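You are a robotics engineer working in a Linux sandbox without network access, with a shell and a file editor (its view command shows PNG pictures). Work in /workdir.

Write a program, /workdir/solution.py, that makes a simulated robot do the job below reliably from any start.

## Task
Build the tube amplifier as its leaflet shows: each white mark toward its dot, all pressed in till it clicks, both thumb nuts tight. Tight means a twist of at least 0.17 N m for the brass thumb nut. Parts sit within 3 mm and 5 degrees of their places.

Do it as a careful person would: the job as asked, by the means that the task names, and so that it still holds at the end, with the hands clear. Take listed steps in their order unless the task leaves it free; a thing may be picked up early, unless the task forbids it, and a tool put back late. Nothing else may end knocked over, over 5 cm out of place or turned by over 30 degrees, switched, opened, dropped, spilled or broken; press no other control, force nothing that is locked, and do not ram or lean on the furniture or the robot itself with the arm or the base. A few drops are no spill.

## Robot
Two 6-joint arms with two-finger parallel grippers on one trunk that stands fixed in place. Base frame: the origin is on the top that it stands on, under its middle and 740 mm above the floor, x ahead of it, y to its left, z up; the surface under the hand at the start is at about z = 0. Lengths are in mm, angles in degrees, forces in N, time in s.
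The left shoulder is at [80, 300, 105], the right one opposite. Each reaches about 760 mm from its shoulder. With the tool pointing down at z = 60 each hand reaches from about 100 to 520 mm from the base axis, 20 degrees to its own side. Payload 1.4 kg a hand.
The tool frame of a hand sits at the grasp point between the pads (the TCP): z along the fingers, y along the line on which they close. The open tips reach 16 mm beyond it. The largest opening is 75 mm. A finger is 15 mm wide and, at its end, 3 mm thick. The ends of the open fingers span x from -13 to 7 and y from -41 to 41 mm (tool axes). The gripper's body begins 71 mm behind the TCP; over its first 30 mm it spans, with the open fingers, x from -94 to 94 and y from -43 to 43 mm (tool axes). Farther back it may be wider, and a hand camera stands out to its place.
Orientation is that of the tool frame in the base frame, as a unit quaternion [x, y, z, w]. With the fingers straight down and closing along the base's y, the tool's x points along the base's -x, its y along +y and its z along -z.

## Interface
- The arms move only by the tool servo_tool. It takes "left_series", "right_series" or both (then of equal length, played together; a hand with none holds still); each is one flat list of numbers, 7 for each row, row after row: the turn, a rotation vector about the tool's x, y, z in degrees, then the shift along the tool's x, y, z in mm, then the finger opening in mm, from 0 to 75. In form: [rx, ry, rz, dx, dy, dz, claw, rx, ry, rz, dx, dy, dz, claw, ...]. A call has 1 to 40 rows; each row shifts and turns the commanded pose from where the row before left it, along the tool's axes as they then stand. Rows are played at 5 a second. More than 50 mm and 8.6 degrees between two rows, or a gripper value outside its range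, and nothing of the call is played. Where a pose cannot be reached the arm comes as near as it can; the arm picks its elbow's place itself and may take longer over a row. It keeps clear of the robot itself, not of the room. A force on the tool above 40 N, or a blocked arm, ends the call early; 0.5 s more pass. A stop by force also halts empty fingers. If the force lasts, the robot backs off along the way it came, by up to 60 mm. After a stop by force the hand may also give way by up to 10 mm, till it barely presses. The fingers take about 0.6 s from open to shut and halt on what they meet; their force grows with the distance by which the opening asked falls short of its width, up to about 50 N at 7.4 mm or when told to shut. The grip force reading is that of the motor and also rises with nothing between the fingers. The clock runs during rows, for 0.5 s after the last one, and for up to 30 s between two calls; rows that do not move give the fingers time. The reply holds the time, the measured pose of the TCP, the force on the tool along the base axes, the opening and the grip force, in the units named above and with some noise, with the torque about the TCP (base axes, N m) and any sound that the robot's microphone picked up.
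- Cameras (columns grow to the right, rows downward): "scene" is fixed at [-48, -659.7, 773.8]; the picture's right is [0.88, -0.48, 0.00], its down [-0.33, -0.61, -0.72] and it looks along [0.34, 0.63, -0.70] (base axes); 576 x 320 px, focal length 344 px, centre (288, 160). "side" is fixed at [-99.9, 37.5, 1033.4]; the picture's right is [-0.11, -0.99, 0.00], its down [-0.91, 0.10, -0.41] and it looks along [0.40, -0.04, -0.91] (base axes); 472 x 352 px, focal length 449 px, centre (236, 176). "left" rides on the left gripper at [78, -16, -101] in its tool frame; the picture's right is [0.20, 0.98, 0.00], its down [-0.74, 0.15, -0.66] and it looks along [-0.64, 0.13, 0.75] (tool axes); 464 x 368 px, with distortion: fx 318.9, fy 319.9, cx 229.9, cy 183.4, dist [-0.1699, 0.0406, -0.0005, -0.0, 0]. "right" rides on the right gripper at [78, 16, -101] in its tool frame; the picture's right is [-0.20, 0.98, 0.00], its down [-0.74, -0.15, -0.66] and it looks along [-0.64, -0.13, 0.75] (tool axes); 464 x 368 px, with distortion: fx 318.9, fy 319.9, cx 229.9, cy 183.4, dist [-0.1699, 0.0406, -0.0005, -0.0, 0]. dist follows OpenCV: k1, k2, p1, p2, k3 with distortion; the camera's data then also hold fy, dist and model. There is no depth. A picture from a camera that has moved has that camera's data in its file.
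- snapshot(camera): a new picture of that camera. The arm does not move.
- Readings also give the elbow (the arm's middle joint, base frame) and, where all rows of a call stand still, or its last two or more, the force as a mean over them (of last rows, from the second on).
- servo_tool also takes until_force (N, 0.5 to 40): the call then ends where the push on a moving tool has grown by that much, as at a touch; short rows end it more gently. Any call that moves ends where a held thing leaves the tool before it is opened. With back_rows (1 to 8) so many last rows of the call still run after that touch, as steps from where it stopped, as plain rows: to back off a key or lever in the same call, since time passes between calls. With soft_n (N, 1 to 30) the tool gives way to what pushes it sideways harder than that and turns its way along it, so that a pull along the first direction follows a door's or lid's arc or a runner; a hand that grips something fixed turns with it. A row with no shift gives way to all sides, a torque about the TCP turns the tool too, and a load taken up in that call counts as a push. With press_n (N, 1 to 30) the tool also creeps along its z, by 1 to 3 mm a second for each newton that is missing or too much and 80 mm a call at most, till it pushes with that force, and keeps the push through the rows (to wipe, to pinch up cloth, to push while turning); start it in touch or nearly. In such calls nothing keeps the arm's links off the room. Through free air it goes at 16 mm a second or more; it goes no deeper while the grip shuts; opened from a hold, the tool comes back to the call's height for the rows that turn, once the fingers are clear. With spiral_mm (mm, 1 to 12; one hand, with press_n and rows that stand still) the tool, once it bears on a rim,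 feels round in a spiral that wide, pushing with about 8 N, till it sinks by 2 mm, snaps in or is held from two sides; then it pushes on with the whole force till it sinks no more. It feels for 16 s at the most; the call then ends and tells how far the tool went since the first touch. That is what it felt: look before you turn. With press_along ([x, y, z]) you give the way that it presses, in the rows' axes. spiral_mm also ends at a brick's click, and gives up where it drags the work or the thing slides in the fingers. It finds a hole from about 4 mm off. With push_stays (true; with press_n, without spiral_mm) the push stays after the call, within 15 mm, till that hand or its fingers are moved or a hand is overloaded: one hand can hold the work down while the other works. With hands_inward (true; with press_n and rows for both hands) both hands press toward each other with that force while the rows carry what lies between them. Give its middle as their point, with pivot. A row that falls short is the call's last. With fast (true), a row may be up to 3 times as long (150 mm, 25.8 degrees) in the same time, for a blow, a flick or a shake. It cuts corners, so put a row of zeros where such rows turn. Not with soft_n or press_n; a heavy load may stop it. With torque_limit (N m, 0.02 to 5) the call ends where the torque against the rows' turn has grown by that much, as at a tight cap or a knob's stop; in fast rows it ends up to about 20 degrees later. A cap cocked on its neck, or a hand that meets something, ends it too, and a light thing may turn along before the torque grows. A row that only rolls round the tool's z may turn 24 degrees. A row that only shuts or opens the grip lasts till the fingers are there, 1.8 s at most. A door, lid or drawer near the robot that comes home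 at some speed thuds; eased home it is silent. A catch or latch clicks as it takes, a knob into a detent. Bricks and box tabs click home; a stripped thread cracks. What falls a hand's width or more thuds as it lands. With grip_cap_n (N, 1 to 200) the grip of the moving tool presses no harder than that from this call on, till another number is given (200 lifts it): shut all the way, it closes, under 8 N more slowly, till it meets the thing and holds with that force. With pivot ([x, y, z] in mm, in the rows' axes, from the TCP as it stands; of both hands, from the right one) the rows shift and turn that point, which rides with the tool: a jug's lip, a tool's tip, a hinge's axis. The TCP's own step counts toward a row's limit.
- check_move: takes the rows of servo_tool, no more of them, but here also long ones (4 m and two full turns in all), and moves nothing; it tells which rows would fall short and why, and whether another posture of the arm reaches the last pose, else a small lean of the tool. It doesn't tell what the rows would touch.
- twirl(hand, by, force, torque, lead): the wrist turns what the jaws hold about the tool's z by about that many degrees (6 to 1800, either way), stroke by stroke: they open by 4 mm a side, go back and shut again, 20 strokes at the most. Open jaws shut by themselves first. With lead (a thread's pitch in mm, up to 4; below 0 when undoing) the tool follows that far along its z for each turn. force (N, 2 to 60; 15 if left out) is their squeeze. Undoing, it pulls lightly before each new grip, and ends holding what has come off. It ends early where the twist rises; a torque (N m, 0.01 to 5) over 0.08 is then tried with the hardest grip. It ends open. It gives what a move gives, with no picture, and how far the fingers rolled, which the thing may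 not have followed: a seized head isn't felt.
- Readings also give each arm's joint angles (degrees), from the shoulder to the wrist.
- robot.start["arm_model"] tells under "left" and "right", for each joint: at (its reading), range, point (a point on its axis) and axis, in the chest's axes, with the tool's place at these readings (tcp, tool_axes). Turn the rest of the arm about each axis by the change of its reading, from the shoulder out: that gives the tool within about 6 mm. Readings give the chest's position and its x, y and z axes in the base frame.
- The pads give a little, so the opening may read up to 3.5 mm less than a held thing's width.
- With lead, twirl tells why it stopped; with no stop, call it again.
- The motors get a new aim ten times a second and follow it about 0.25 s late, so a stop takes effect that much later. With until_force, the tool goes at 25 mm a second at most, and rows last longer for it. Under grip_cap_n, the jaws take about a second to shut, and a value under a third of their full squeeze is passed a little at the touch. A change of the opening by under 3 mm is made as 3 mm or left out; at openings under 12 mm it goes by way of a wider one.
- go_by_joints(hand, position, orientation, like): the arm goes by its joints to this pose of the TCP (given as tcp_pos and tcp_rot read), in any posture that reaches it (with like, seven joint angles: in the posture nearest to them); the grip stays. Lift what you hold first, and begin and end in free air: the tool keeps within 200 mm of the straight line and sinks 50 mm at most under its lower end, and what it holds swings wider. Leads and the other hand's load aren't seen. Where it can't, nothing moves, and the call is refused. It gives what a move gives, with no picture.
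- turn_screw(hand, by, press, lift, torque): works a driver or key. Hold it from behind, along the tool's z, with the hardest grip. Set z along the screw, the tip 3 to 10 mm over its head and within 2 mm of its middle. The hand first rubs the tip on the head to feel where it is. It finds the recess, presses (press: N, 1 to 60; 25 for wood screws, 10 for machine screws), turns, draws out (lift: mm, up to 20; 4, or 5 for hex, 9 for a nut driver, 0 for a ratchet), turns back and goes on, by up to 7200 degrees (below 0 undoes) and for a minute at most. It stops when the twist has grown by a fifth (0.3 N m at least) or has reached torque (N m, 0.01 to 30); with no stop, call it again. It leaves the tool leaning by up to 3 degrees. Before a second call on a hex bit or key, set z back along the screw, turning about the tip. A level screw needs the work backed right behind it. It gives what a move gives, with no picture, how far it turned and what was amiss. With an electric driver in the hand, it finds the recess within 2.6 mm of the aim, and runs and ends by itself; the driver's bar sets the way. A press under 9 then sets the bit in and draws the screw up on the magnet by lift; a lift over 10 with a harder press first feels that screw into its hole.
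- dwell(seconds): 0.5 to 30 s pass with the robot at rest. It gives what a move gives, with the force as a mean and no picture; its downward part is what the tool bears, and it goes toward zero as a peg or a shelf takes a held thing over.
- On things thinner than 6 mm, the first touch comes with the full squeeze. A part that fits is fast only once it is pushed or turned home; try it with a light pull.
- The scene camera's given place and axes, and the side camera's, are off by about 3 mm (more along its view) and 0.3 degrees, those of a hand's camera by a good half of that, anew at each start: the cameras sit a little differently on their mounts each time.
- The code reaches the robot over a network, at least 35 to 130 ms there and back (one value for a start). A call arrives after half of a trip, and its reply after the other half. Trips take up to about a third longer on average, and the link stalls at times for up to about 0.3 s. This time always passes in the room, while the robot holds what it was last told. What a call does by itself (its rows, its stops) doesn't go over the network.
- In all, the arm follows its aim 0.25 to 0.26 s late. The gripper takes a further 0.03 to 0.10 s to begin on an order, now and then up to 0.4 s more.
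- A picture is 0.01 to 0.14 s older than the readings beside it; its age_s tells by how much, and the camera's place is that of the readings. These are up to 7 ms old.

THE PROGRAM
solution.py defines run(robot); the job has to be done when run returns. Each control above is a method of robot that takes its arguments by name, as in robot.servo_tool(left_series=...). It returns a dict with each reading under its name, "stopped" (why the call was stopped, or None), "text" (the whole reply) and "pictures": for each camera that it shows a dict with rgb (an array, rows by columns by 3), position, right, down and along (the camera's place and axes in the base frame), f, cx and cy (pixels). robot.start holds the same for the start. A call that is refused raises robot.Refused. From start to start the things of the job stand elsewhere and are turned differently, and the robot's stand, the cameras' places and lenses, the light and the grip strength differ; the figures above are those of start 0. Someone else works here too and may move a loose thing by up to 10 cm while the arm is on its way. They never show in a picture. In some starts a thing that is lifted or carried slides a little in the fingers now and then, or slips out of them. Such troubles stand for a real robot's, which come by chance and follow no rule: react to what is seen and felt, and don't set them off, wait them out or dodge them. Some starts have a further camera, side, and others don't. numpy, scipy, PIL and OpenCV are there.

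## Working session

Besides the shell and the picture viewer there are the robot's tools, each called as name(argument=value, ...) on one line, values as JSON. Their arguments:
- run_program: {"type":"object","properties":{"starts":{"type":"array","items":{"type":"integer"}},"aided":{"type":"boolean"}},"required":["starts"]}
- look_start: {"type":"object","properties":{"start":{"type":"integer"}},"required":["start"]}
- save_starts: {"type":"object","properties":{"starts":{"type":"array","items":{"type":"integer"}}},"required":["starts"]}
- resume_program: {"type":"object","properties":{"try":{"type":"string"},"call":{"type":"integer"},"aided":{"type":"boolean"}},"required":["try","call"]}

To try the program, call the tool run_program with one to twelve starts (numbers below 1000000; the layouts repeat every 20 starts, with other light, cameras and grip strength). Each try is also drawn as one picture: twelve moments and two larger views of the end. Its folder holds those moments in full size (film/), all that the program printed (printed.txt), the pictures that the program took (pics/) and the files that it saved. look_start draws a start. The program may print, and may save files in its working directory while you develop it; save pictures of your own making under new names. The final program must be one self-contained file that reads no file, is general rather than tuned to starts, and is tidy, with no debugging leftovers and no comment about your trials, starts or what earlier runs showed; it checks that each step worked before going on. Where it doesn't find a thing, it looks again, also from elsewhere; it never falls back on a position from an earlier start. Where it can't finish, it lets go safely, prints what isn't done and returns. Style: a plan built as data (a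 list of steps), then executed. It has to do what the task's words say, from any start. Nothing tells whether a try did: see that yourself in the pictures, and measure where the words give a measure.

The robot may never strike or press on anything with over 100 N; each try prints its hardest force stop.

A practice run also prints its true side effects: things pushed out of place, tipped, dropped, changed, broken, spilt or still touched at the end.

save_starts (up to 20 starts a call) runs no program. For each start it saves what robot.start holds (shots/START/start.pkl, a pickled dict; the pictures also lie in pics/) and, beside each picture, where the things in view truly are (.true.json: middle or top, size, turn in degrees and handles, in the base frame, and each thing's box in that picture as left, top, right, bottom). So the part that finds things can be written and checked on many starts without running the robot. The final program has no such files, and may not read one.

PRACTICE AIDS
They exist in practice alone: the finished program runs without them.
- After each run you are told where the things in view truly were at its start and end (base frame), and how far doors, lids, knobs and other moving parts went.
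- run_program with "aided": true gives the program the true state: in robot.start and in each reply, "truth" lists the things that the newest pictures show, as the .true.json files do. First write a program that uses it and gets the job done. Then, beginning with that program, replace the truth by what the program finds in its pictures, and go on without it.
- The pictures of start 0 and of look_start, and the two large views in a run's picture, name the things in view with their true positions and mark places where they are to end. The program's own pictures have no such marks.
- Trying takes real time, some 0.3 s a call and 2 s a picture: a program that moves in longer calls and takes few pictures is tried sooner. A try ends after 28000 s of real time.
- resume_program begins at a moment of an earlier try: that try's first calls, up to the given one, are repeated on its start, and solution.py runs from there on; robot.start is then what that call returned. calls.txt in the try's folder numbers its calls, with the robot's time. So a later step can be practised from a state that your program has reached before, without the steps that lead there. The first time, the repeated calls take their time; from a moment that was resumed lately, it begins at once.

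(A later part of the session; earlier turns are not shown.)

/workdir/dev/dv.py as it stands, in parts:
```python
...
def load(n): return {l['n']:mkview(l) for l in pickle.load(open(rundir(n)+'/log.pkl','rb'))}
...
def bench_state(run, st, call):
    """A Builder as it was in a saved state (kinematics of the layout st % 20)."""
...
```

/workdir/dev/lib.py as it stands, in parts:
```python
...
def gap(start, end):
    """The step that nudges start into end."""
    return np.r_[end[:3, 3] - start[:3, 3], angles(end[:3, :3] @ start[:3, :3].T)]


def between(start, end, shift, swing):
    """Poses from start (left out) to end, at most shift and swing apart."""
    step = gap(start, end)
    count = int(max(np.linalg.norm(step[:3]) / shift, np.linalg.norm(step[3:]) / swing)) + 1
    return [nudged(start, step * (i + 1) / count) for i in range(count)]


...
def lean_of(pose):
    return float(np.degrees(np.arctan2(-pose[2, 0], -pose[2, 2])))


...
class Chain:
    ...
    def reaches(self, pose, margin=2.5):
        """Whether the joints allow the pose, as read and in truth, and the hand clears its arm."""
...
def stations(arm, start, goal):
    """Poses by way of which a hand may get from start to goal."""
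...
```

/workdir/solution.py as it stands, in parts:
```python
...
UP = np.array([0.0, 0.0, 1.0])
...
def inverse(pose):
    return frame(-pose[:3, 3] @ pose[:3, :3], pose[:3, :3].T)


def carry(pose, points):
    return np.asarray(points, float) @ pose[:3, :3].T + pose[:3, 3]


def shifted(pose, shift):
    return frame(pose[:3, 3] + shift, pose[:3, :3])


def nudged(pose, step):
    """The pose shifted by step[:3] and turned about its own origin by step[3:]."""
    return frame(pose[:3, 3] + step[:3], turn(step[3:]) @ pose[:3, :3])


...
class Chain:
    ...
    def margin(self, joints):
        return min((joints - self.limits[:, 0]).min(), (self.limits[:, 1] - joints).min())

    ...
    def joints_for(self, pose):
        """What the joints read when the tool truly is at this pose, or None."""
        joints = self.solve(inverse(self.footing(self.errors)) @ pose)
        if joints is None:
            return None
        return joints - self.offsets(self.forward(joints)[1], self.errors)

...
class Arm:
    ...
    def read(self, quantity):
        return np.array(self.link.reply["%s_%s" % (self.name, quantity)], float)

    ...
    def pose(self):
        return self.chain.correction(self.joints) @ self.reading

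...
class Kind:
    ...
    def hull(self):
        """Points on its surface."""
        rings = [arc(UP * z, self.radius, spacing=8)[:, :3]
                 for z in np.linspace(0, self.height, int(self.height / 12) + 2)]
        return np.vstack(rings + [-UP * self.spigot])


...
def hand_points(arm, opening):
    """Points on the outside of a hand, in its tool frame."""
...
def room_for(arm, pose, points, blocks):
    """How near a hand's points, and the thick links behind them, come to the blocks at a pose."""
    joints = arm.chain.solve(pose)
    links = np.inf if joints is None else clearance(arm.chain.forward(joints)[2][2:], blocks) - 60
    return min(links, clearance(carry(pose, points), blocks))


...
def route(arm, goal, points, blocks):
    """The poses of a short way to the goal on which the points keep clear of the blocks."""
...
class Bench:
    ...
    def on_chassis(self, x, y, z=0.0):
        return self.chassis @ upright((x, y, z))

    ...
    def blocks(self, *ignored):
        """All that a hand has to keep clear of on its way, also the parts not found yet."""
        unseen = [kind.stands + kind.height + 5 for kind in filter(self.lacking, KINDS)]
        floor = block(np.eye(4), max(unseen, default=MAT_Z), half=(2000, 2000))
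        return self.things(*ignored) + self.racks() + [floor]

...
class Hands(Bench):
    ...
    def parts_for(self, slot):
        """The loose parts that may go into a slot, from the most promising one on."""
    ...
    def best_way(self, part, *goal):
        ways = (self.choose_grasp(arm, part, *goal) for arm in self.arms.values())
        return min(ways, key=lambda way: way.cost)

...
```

View /workdir/v/b.png

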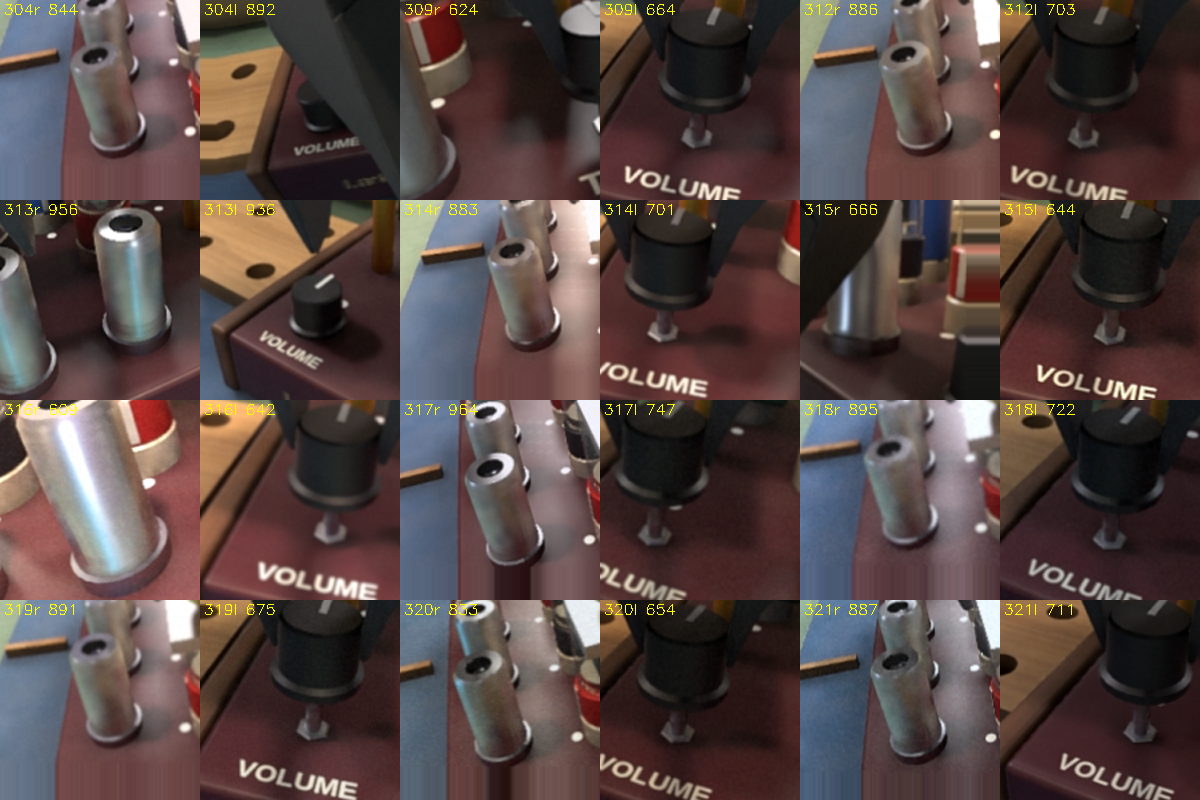

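```bash
cd /workdir; python3 - <<'E'
import glob,json,numpy as np,cv2
for st,lo,hi in ((314,120,230),(317,60,130)):
    print(st)
    for f in sorted(glob.glob(f'runs/058_start{st}/pics/*.json'),key=lambda f:int(f.split('/')[-1].split('_')[0])):
        n=int(f.split('/')[-1].split('_')[0])
        if lo+55<=n<=hi+60 and 'true' not in f:
            j=json.load(open(f)); print(' ',f.split('/')[-1],np.round(j['position']),np.round(j['along'],2))
a=cv2.imread('runs/058_start318/film/'+sorted(__import__('os').listdir('runs/058_start318/film'))[-1]); print(a.shape)
E
cat dev/ms.py
```

```text
314
  188_right.json [ 310. -470.  211.] [ 0.71  0.31 -0.63]
  190_right.json [ 332. -455.  184.] [ 0.71  0.33 -0.62]
  196_right.json [ 334. -452.  191.] [ 0.7   0.33 -0.63]
  198_right.json [320. -94. 229.] [ 0.78  0.26 -0.57]
  200_right.json [320. -94. 228.] [ 0.78  0.26 -0.57]
  224_left.json [283. 252. 187.] [ 0.83  0.18 -0.52]
  226_left.json [312. 250. 158.] [ 0.84  0.18 -0.52]
  232_left.json [314. 253. 167.] [ 0.83  0.18 -0.53]
  234_left.json [310.   3. 221.] [ 0.86  0.14 -0.49]
  237_left.json [314.   2. 209.] [ 0.86  0.15 -0.5 ]
  259_left.json [289. 186. 214.] [ 0.81  0.12 -0.57]
  261_left.json [317. 185. 180.] [ 0.81  0.14 -0.57]
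  268_left.json [318. 188. 188.] [ 0.81  0.12 -0.58]
  271_left.json [263.   7. 230.] [ 0.78  0.31 -0.55]
  276_left.json [263.  10. 228.] [ 0.78  0.29 -0.56]
317
  123_right.json [ 302. -366.  207.] [ 0.72  0.18 -0.67]
  125_right.json [ 331. -358.  182.] [ 0.72  0.19 -0.67]
  130_right.json [ 334. -354.  189.] [ 0.71  0.19 -0.68]
  134_right.json [ 336. -357.  216.] [ 0.69  0.21 -0.7 ]
  153_right.json [ 306. -364.  206.] [ 0.71  0.19 -0.67]
  156_right.json [ 331. -356.  182.] [ 0.72  0.2  -0.67]
  162_right.json [ 332. -353.  186.] [ 0.7   0.19 -0.69]
  165_right.json [ 326. -136.  238.] [ 0.73 -0.1  -0.67]
  168_right.json [ 327. -133.  229.] [ 0.74 -0.12 -0.67]
(400, 640, 3)
import sys, glob
from PIL import Image, ImageDraw
d=sys.argv[1]; fs=sys.argv[2:]
W,H=464,368; C=3 if len(fs)<=9 else 4
im=Image.new('RGB',(W*C,H*((len(fs)+C-1)//C)))
for i,f in enumerate(fs):
    a=Image.open(glob.glob(f'runs/{d}/pics/{int(f):03d}_*.png')[0]).convert('RGB').rotate(180)
    ImageDraw.Draw(a).text((4,4),f,fill=(255,255,0))
    im.paste(a,(W*(i%C),H*(i//C)))
im.save('v/a.png')
```

View /workdir/runs/058_start318/film.png

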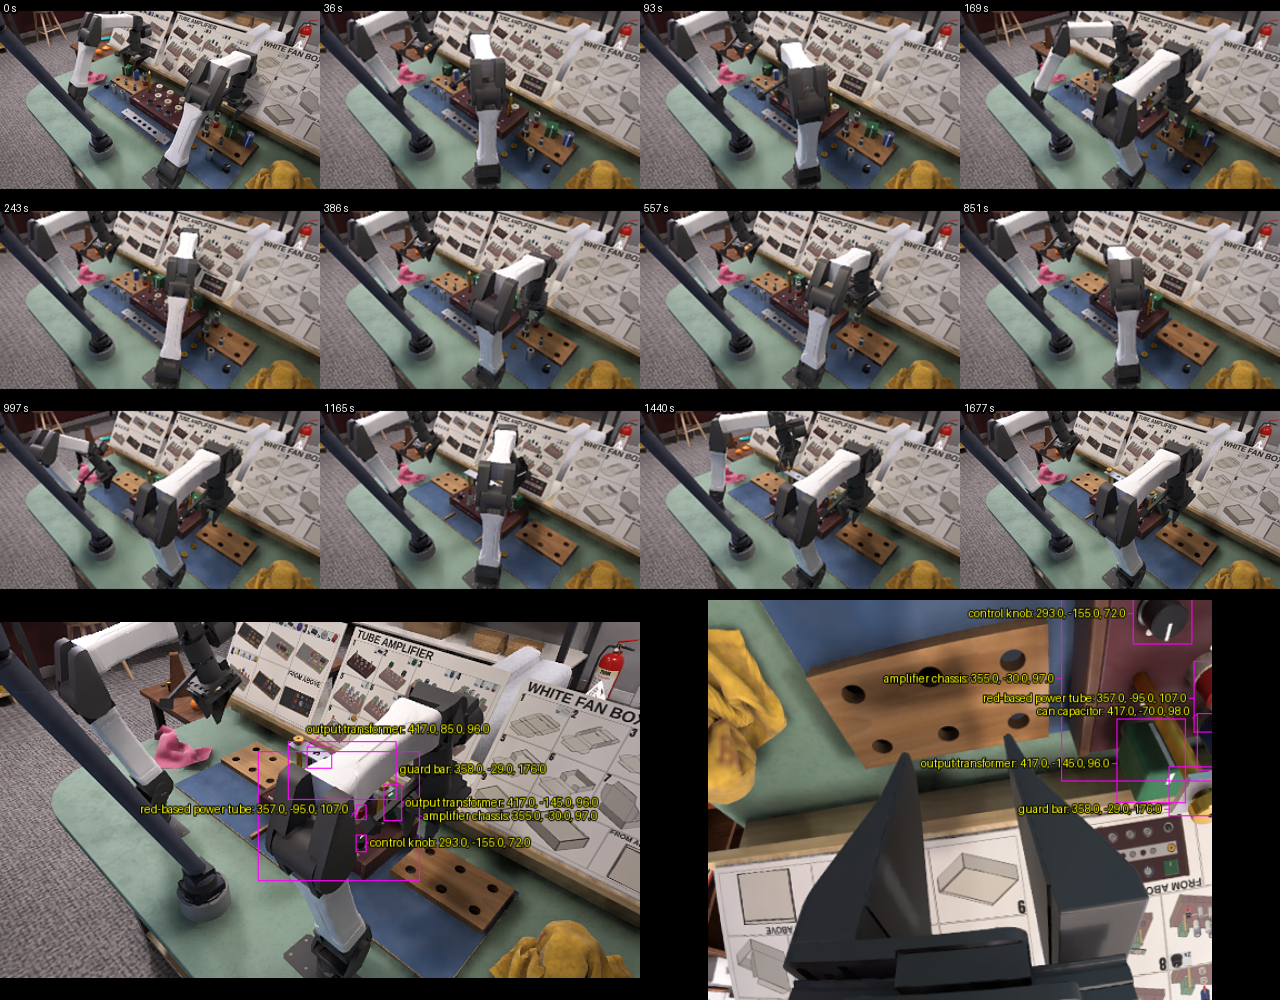

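```bash
cd /workdir; ls runs/058_start318/pics/*left.png | sed 's/.*\///' | sort -n | awk -F_ '$1>715' | tr '\n' ' '; python3 dev/ms.py 058_start318 $(ls runs/058_start318/pics/*left.png | sed 's/.*\///' | sort -n | awk -F_ '$1>715{print $1+0}' | head -12)
```

```text
716_left.png 718_left.png 722_left.png 744_left.png 747_left.png 759_left.png 763_left.png 766_left.png 769_left.png 784_left.png 788_left.png 954_left.png 956_left.png 963_left.png 965_left.png 968_left.png 983_left.png 1000_left.png 1017_left.png 1033_left.png 1048_left.png 1064_left.png 1076_left.png 1096_left.png 
```

View /workdir/v/a.png

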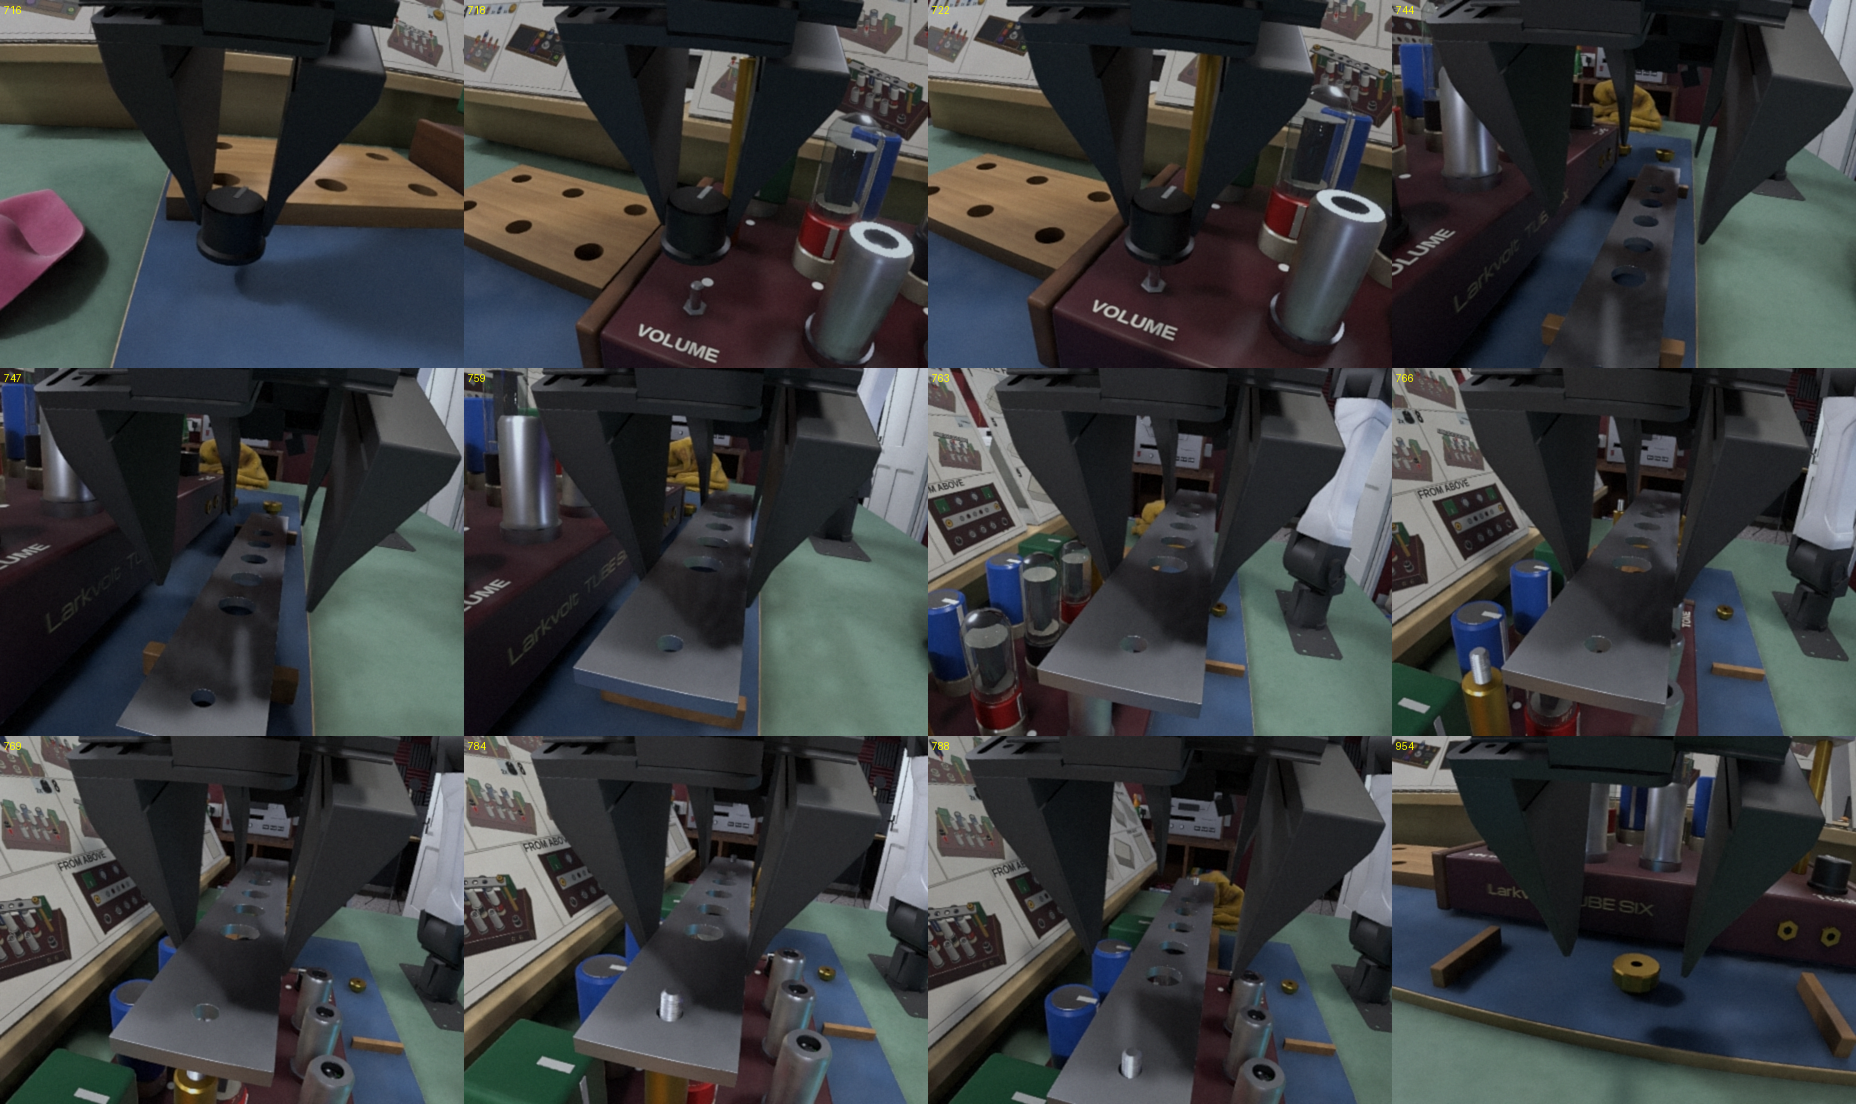

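```bash
cd /workdir; grep -n "class FakeRobot" -A14 dev/dv.py; grep -n "== state\|transformer\|capacitor" runs/052_start257/out.txt | head -24 | cut -c1-160; grep -n "== state\|transformer\|capacitor" runs/052_start254/out.txt | head -24 | cut -c1-160; sed -n 128,165p runs/058_start317/calls.txt | tr '\n' ';' | cut -c1-900
```

```text
24:class FakeRobot:
25-    Refused=KeyError
26-    def __init__(s,n=0): s.start=pickle.load(open(f'/workdir/shots/{n}/start.pkl','rb'))
27-def shape_fit(items, outline, p0, free=None, reaches=(4,3,2,1.5,1.5), pose_spread=None, prior=None, verbose=True):
28-    """items: list of [view, pose, group]; outline(p, eye) -> Nx6 in thing frame; p0 dict. pose_spread: 6 sigmas per group (None = fixed)."""
29-    from scipy.optimize import least_squares
30-    p=dict(p0); free=list(free or p0); groups=sorted({it[2] for it in items}) if pose_spread is not None else []
31-    x=np.r_[[p[k] for k in free],np.zeros(6*len(groups))]; x0=x.copy()
32-    def unpack(x): return dict(p,**dict(zip(free,x))),{g:x[len(free)+6*i:len(free)+6*i+6] for i,g in enumerate(groups)}
33-    def shape(q,d,it):
34-        P=nudged(it[1],d[it[2]]) if groups else it[1]
35-        s=outline(q,carry(inverse(P),it[0].eye)); return carry(P,s[:,:3]),s[:,3:]@P[:3,:3].T
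36-    for reach in reaches:
37-        q,d=unpack(x); obs=[]
38-        for it in items:
1:[0] == state calibrate the arms
3:[32] == state find the parts
5:[57]   stock transformer [([419.0, -335.0, 55.0], 0, 2.06), ([421.0, 347.0, 55.0], 0, 1.49)]
6:[57]   stock capacitor [([420.0, 272.0, 58.0], 0, 2.01), ([421.0, -409.0, 57.0], 0, 1.44)]
14:[57] == state fit the left transformer
15:[57] transformer left 22.7 yaw 17 0 lean 18 [420.9 346.9  25.6]
20:[67] == state picked
39:[90] RESULT left transformer ['heard: snap']
40:[92] == state fit the right transformer
41:[92] transformer right 8.0 yaw 22 0 lean 10 [ 418.9 -334.9   25.5]
46:[104] == state picked
66:[127] RESULT right transformer ['heard: snap']
67:[129] == state fit the right capacitor
68:[129] capacitor right 2.1 yaw 8 0 lean 14 [ 421.3 -409.3   25.3]
73:[138] == state picked
87:[156] RESULT right capacitor ['heard: snap']
88:[158] == state fit the left capacitor
89:[158] capacitor left 9.7 yaw 13 10 lean 26 [419.9 272.1  26.9]
94:[168] == state picked
107:[188] RESULT left capacitor ['heard: snap']
108:[190] == state fit the left power tube
114:[199] == state picked
127:[221] == state fit the rectifier tube
133:[231] == state picked
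1:[0] == state calibrate the arms
3:[32] == state find the parts
5:[57]   stock transformer [([423.0, -334.0, 53.0], 0, 2.09), ([421.0, 347.0, 54.0], 0, 1.46)]
6:[57]   stock capacitor [([419.0, 273.0, 58.0], 0, 1.71), ([422.0, -410.0, 56.0], 0, 1.11)]
14:[57] == state fit the left transformer
15:[57] transformer left 11.4 yaw 17 0 lean 14 [420.6 346.8  25. ]
20:[68] == state picked
39:[96] RESULT left transformer ['heard: snap']
40:[98] == state fit the right transformer
41:[98] transformer right 9.4 yaw 22 0 lean 10 [ 422.9 -333.7   23.8]
46:[111] == state picked
66:[139] RESULT right transformer ['heard: snap']
67:[141] == state fit the right capacitor
68:[141] capacitor right 2.2 yaw -3 -10 lean 14 [ 422.2 -410.1   25.1]
73:[151] == state picked
87:[169] RESULT right capacitor ['heard: snap']
88:[171] == state fit the left capacitor
89:[171] capacitor left 8.0 yaw 3 0 lean 22 [418.6 273.4  26.6]
94:[182] == state picked
108:[202] RESULT left capacitor ['heard: snap']
109:[204] == state fit the left power tube
115:[214] == state picked
132:[235] == state fit the rectifier tube
138:[245] == state picked
128 211.4 s servo_tool;129 213.1 s servo_tool;130 213.1 s snapshot;131 215.2 s servo_tool;132 215.3 s snapshot;133 216.6 s servo_tool;134 217.4 s servo_tool;135 218.2 s servo_tool;136 219.8 s servo_tool;137 221.5 s servo_tool;138 221.6 s snapshot;139 226.9 s servo_tool;140 227.0 s snapshot;141 227.8 s servo_tool;142 228.6 s servo_tool;143 228.7 s snapshot;144 229.5 s servo_tool;145 230.2 s servo_tool;146 231.0 s servo_tool;147 231.8 s servo_tool;148 232.6 s servo_tool;149 233.6 s servo_tool;150 234.6 s servo_tool;151 235.5 s servo_tool;152 236.5 s servo_tool;153 237.3 s servo_tool;154 238.7 s servo_tool;155 240.4 s servo_tool;156 241.8 s servo_tool;157 244.0 s servo_tool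;158 245.2 s servo_tool;159 246.3 s servo_tool;160 247.5 s servo_tool;161 248.9 s servo_tool;162 250.3 s servo_tool;163 252.0 s servo_tool;164 258.3 s servo_tool;165 258.4 s snapshot;
```

```bash
cd /workdir; cat > dev/t_route.py <<'E'
rng=np.random.default_rng(1)
env=dict(vars(lib)); exec(open('/workdir/src/z_run.py').read(),env)
for st,call,name in CASES:
    slot=[p.slot for p in env['PLAN'] if p.name==name][0]
    B=bench_state(52,st,call); part=B.parts_for(slot)[0]
    way=B.best_way(part,B.on_chassis(*slot.place,slot.seat),slot.rim+slot.over+12,6); arm=way.arm
    hold=inverse(way.grasp); arm.part,arm.hold=part,hold
    pts=np.vstack([hand_points(arm,round(part.kind.width)),carry(hold,part.kind.hull())])
    goal=shifted(way.goal,UP*(slot.rim+slot.over+22))@way.grasp
    class A:
        chain,side,base,name=arm.chain,arm.side,arm.base,arm.name
    out=[]
    for i in range(14):
        A.pose=nudged(shifted(part.pose@way.grasp,UP*(part.kind.depth+rng.uniform(7,16))),rng.normal(0,1,6)*[3,3,0,1,1.5,1])
        try: n=len(route(A,goal,pts,B.blocks()))
        except Trouble: n='FAIL'
        out.append((n,round(room_for(arm,A.pose,pts,B.blocks()),1),round(float(arm.chain.margin(arm.chain.joints_for(A.pose))),1)))
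    print(st,name,'goal room',round(room_for(arm,goal,pts,B.blocks()),1),out,flush=True)
E
(echo "CASES=[(257,92,'fit the right transformer'),(257,129,'fit the right capacitor')]"; cat dev/t_route.py) | timeout 300 ./p > /tmp/n1.txt 2>&1 &
(echo "CASES=[(254,141,'fit the right capacitor'),(254,98,'fit the right transformer')]"; cat dev/t_route.py) | timeout 300 ./p > /tmp/n2.txt 2>&1; wait; cat /tmp/n1.txt /tmp/n2.txt; cmp solution.py runs/058_start321/solution.py && echo "solution.py is the tested file"; grep -n "open(\|pickle\|import os\|start 3[0-9][0-9]" solution.py
```

```text
257 fit the right transformer goal room 19.9 [(2, 11.6, 19.6), (3, 10.7, 22.3), (2, 9.7, 21.7), (3, 9.6, 21.5), (3, 6.7, 17.3), (3, 7.4, 24.3), (3, 9.4, 22.5), (2, 11.6, 18.6), (2, 14.8, 19.5), (2, 14.6, 23.3), (2, 11.4, 19.0), (2, 14.5, 23.5), (2, 7.6, 20.3), (3, 10.6, 21.6)]
257 fit the right capacitor goal room 22.9 [('FAIL', 13.3, 22.4), ('FAIL', 11.7, 25.8), ('FAIL', 13.7, 23.1), ('FAIL', 12.1, 18.2), ('FAIL', 8.6, 23.9), ('FAIL', 14.0, 24.3), ('FAIL', 11.2, 24.8), ('FAIL', 11.6, 26.7), ('FAIL', 10.4, 25.0), ('FAIL', 11.6, 20.3), ('FAIL', 10.1, 24.6), ('FAIL', 15.6, 21.9), ('FAIL', 9.6, 24.5), ('FAIL', 13.7, 25.3)]
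254 fit the right capacitor goal room 22.9 [(3, 11.2, 31.0), (3, 10.3, 33.7), (3, 9.3, 33.4), (3, 9.1, 33.7), (3, 8.0, 29.3), (3, 7.0, 35.5), (3, 8.9, 33.9), (3, 12.7, 30.4), (3, 14.3, 31.0), (3, 14.2, 34.4), (3, 10.9, 30.5), (3, 14.1, 34.8), (3, 7.1, 31.9), (3, 10.2, 33.7)]
254 fit the right transformer goal room 19.9 [(2, 9.2, 26.1), (3, 10.2, 29.3), (3, 8.3, 26.6), (2, -3.2, 22.4), (3, 7.1, 27.5), (2, 12.4, 27.6), (2, 9.7, 28.5), (2, 10.1, 30.0), (2, 8.4, 28.1), (2, 6.0, 24.2), (2, 8.6, 28.1), (2, 12.7, 26.0), (2, 3.9, 27.9), (2, 12.2, 28.0)]
solution.py is the tested file
```

```bash
cd /workdir; cat > dev/t_route2.py <<'E'
env=dict(vars(lib)); exec(open('/workdir/src/z_run.py').read(),env)
for st,call,name in [(257,129,'fit the right capacitor'),(254,141,'fit the right capacitor'),(257,92,'fit the right transformer')]:
    slot=[p.slot for p in env['PLAN'] if p.name==name][0]
    B=bench_state(52,st,call); part=B.parts_for(slot)[0]
    way=B.best_way(part,B.on_chassis(*slot.place,slot.seat),slot.rim+slot.over+12,6); arm=way.arm
    hold=inverse(way.grasp); arm.part,arm.hold=part,hold
    pts=np.vstack([hand_points(arm,round(part.kind.width)),carry(hold,part.kind.hull())])
    at=lambda r: shifted(way.goal,UP*(slot.rim+slot.over+r))@way.grasp
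    print(st,name,'lean',round(lean_of(way.grasp)),'reaches',[(r,bool(arm.chain.reaches(at(r))),bool(arm.chain.reaches(at(r),1.5))) for r in (10,12,22,30,40)])
    class A:
        chain,side,base,name=arm.chain,arm.side,arm.base,arm.name
    A.pose=shifted(part.pose@way.grasp,UP*(part.kind.depth+12))
    goal=at(22) if arm.chain.reaches(at(22)) else at(10)
    old=[b for b in B.blocks() if not (b[5]==2000 and b[4]==200 and b[-1]<500)]
    for tag,bl in (('new',B.blocks()),('no ledge',old)):
        try: n=len(route(A,goal,pts,bl))
        except Trouble: n='FAIL'
        print('  ',tag,n)
    for s in stations(A,A.pose,goal):
        def leg(a,b):
            ps=between(a,b,12.,5.); return round(min(room_for(arm,p,pts,B.blocks()) for p in ps),1),all(arm.chain.reaches(p,1.5) for p in ps)
        if np.linalg.norm(gap(s,goal)[:2])<120: print('    st',s[:3,3].round(),round(lean_of(s)),'to goal',leg(s,goal))
E
timeout 300 ./p < dev/t_route2.py
```

```text
257 fit the right capacitor lean 14 reaches [(10, True, True), (12, True, True), (22, False, False), (30, False, False), (40, False, False)]
   new 3
   no ledge 3
    st [416. -71. 181.] 23 to goal (10.9, True)
    st [416. -71. 216.] 29 to goal (10.9, True)
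    st [416. -71. 256.] 38 to goal (10.9, True)
    st [366. -71. 146.] 14 to goal (10.9, True)
    st [366. -71. 181.] 20 to goal (10.9, True)
    st [366. -71. 216.] 26 to goal (10.9, True)
    st [366. -71. 256.] 35 to goal (10.9, True)
    st [306. -71. 146.] 14 to goal (10.9, True)
    st [306. -71. 181.] 17 to goal (10.9, True)
    st [306. -71. 216.] 26 to goal (10.9, True)
    st [306. -71. 256.] 35 to goal (10.9, True)
254 fit the right capacitor lean 14 reaches [(10, True, True), (12, True, True), (22, True, True), (30, False, True), (40, False, False)]
   new 3
   no ledge 3
    st [416. -71. 193.] 23 to goal (22.9, True)
    st [416. -71. 228.] 32 to goal (22.9, True)
    st [416. -71. 268.] 41 to goal (22.9, True)
    st [367. -62. 158.] 14 to goal (22.9, True)
    st [367. -62. 193.] 20 to goal (22.9, True)
    st [367. -62. 228.] 29 to goal (22.9, True)
    st [367. -62. 268.] 41 to goal (22.9, True)
    st [308. -52. 158.] 14 to goal (22.9, True)
    st [308. -52. 193.] 20 to goal (22.9, True)
    st [308. -52. 228.] 32 to goal (22.9, True)
    st [308. -52. 268.] 47 to goal (22.9, True)
257 fit the right transformer lean 10 reaches [(10, True, True), (12, True, True), (22, False, True), (30, False, False), (40, False, False)]
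   new 3
   no ledge 3
    st [ 416. -146.  179.] 16 to goal (10.9, True)
    st [ 416. -146.  214.] 25 to goal (10.9, True)
    st [ 416. -146.  254.] 31 to goal (10.9, True)
    st [ 366. -146.  144.] 10 to goal (-18.7, True)
    st [ 366. -146.  179.] 13 to goal (-16.1, True)
    st [ 366. -146.  214.] 22 to goal (-7.4, True)
    st [ 366. -146.  254.] 31 to goal (2.9, True)
    st [ 306. -146.  144.] 10 to goal (-21.7, True)
    st [ 306. -146.  179.] 13 to goal (-19.2, True)
    st [ 306. -146.  214.] 19 to goal (-14.3, True)
    st [ 306. -146.  254.] 31 to goal (-12.0, True)
```

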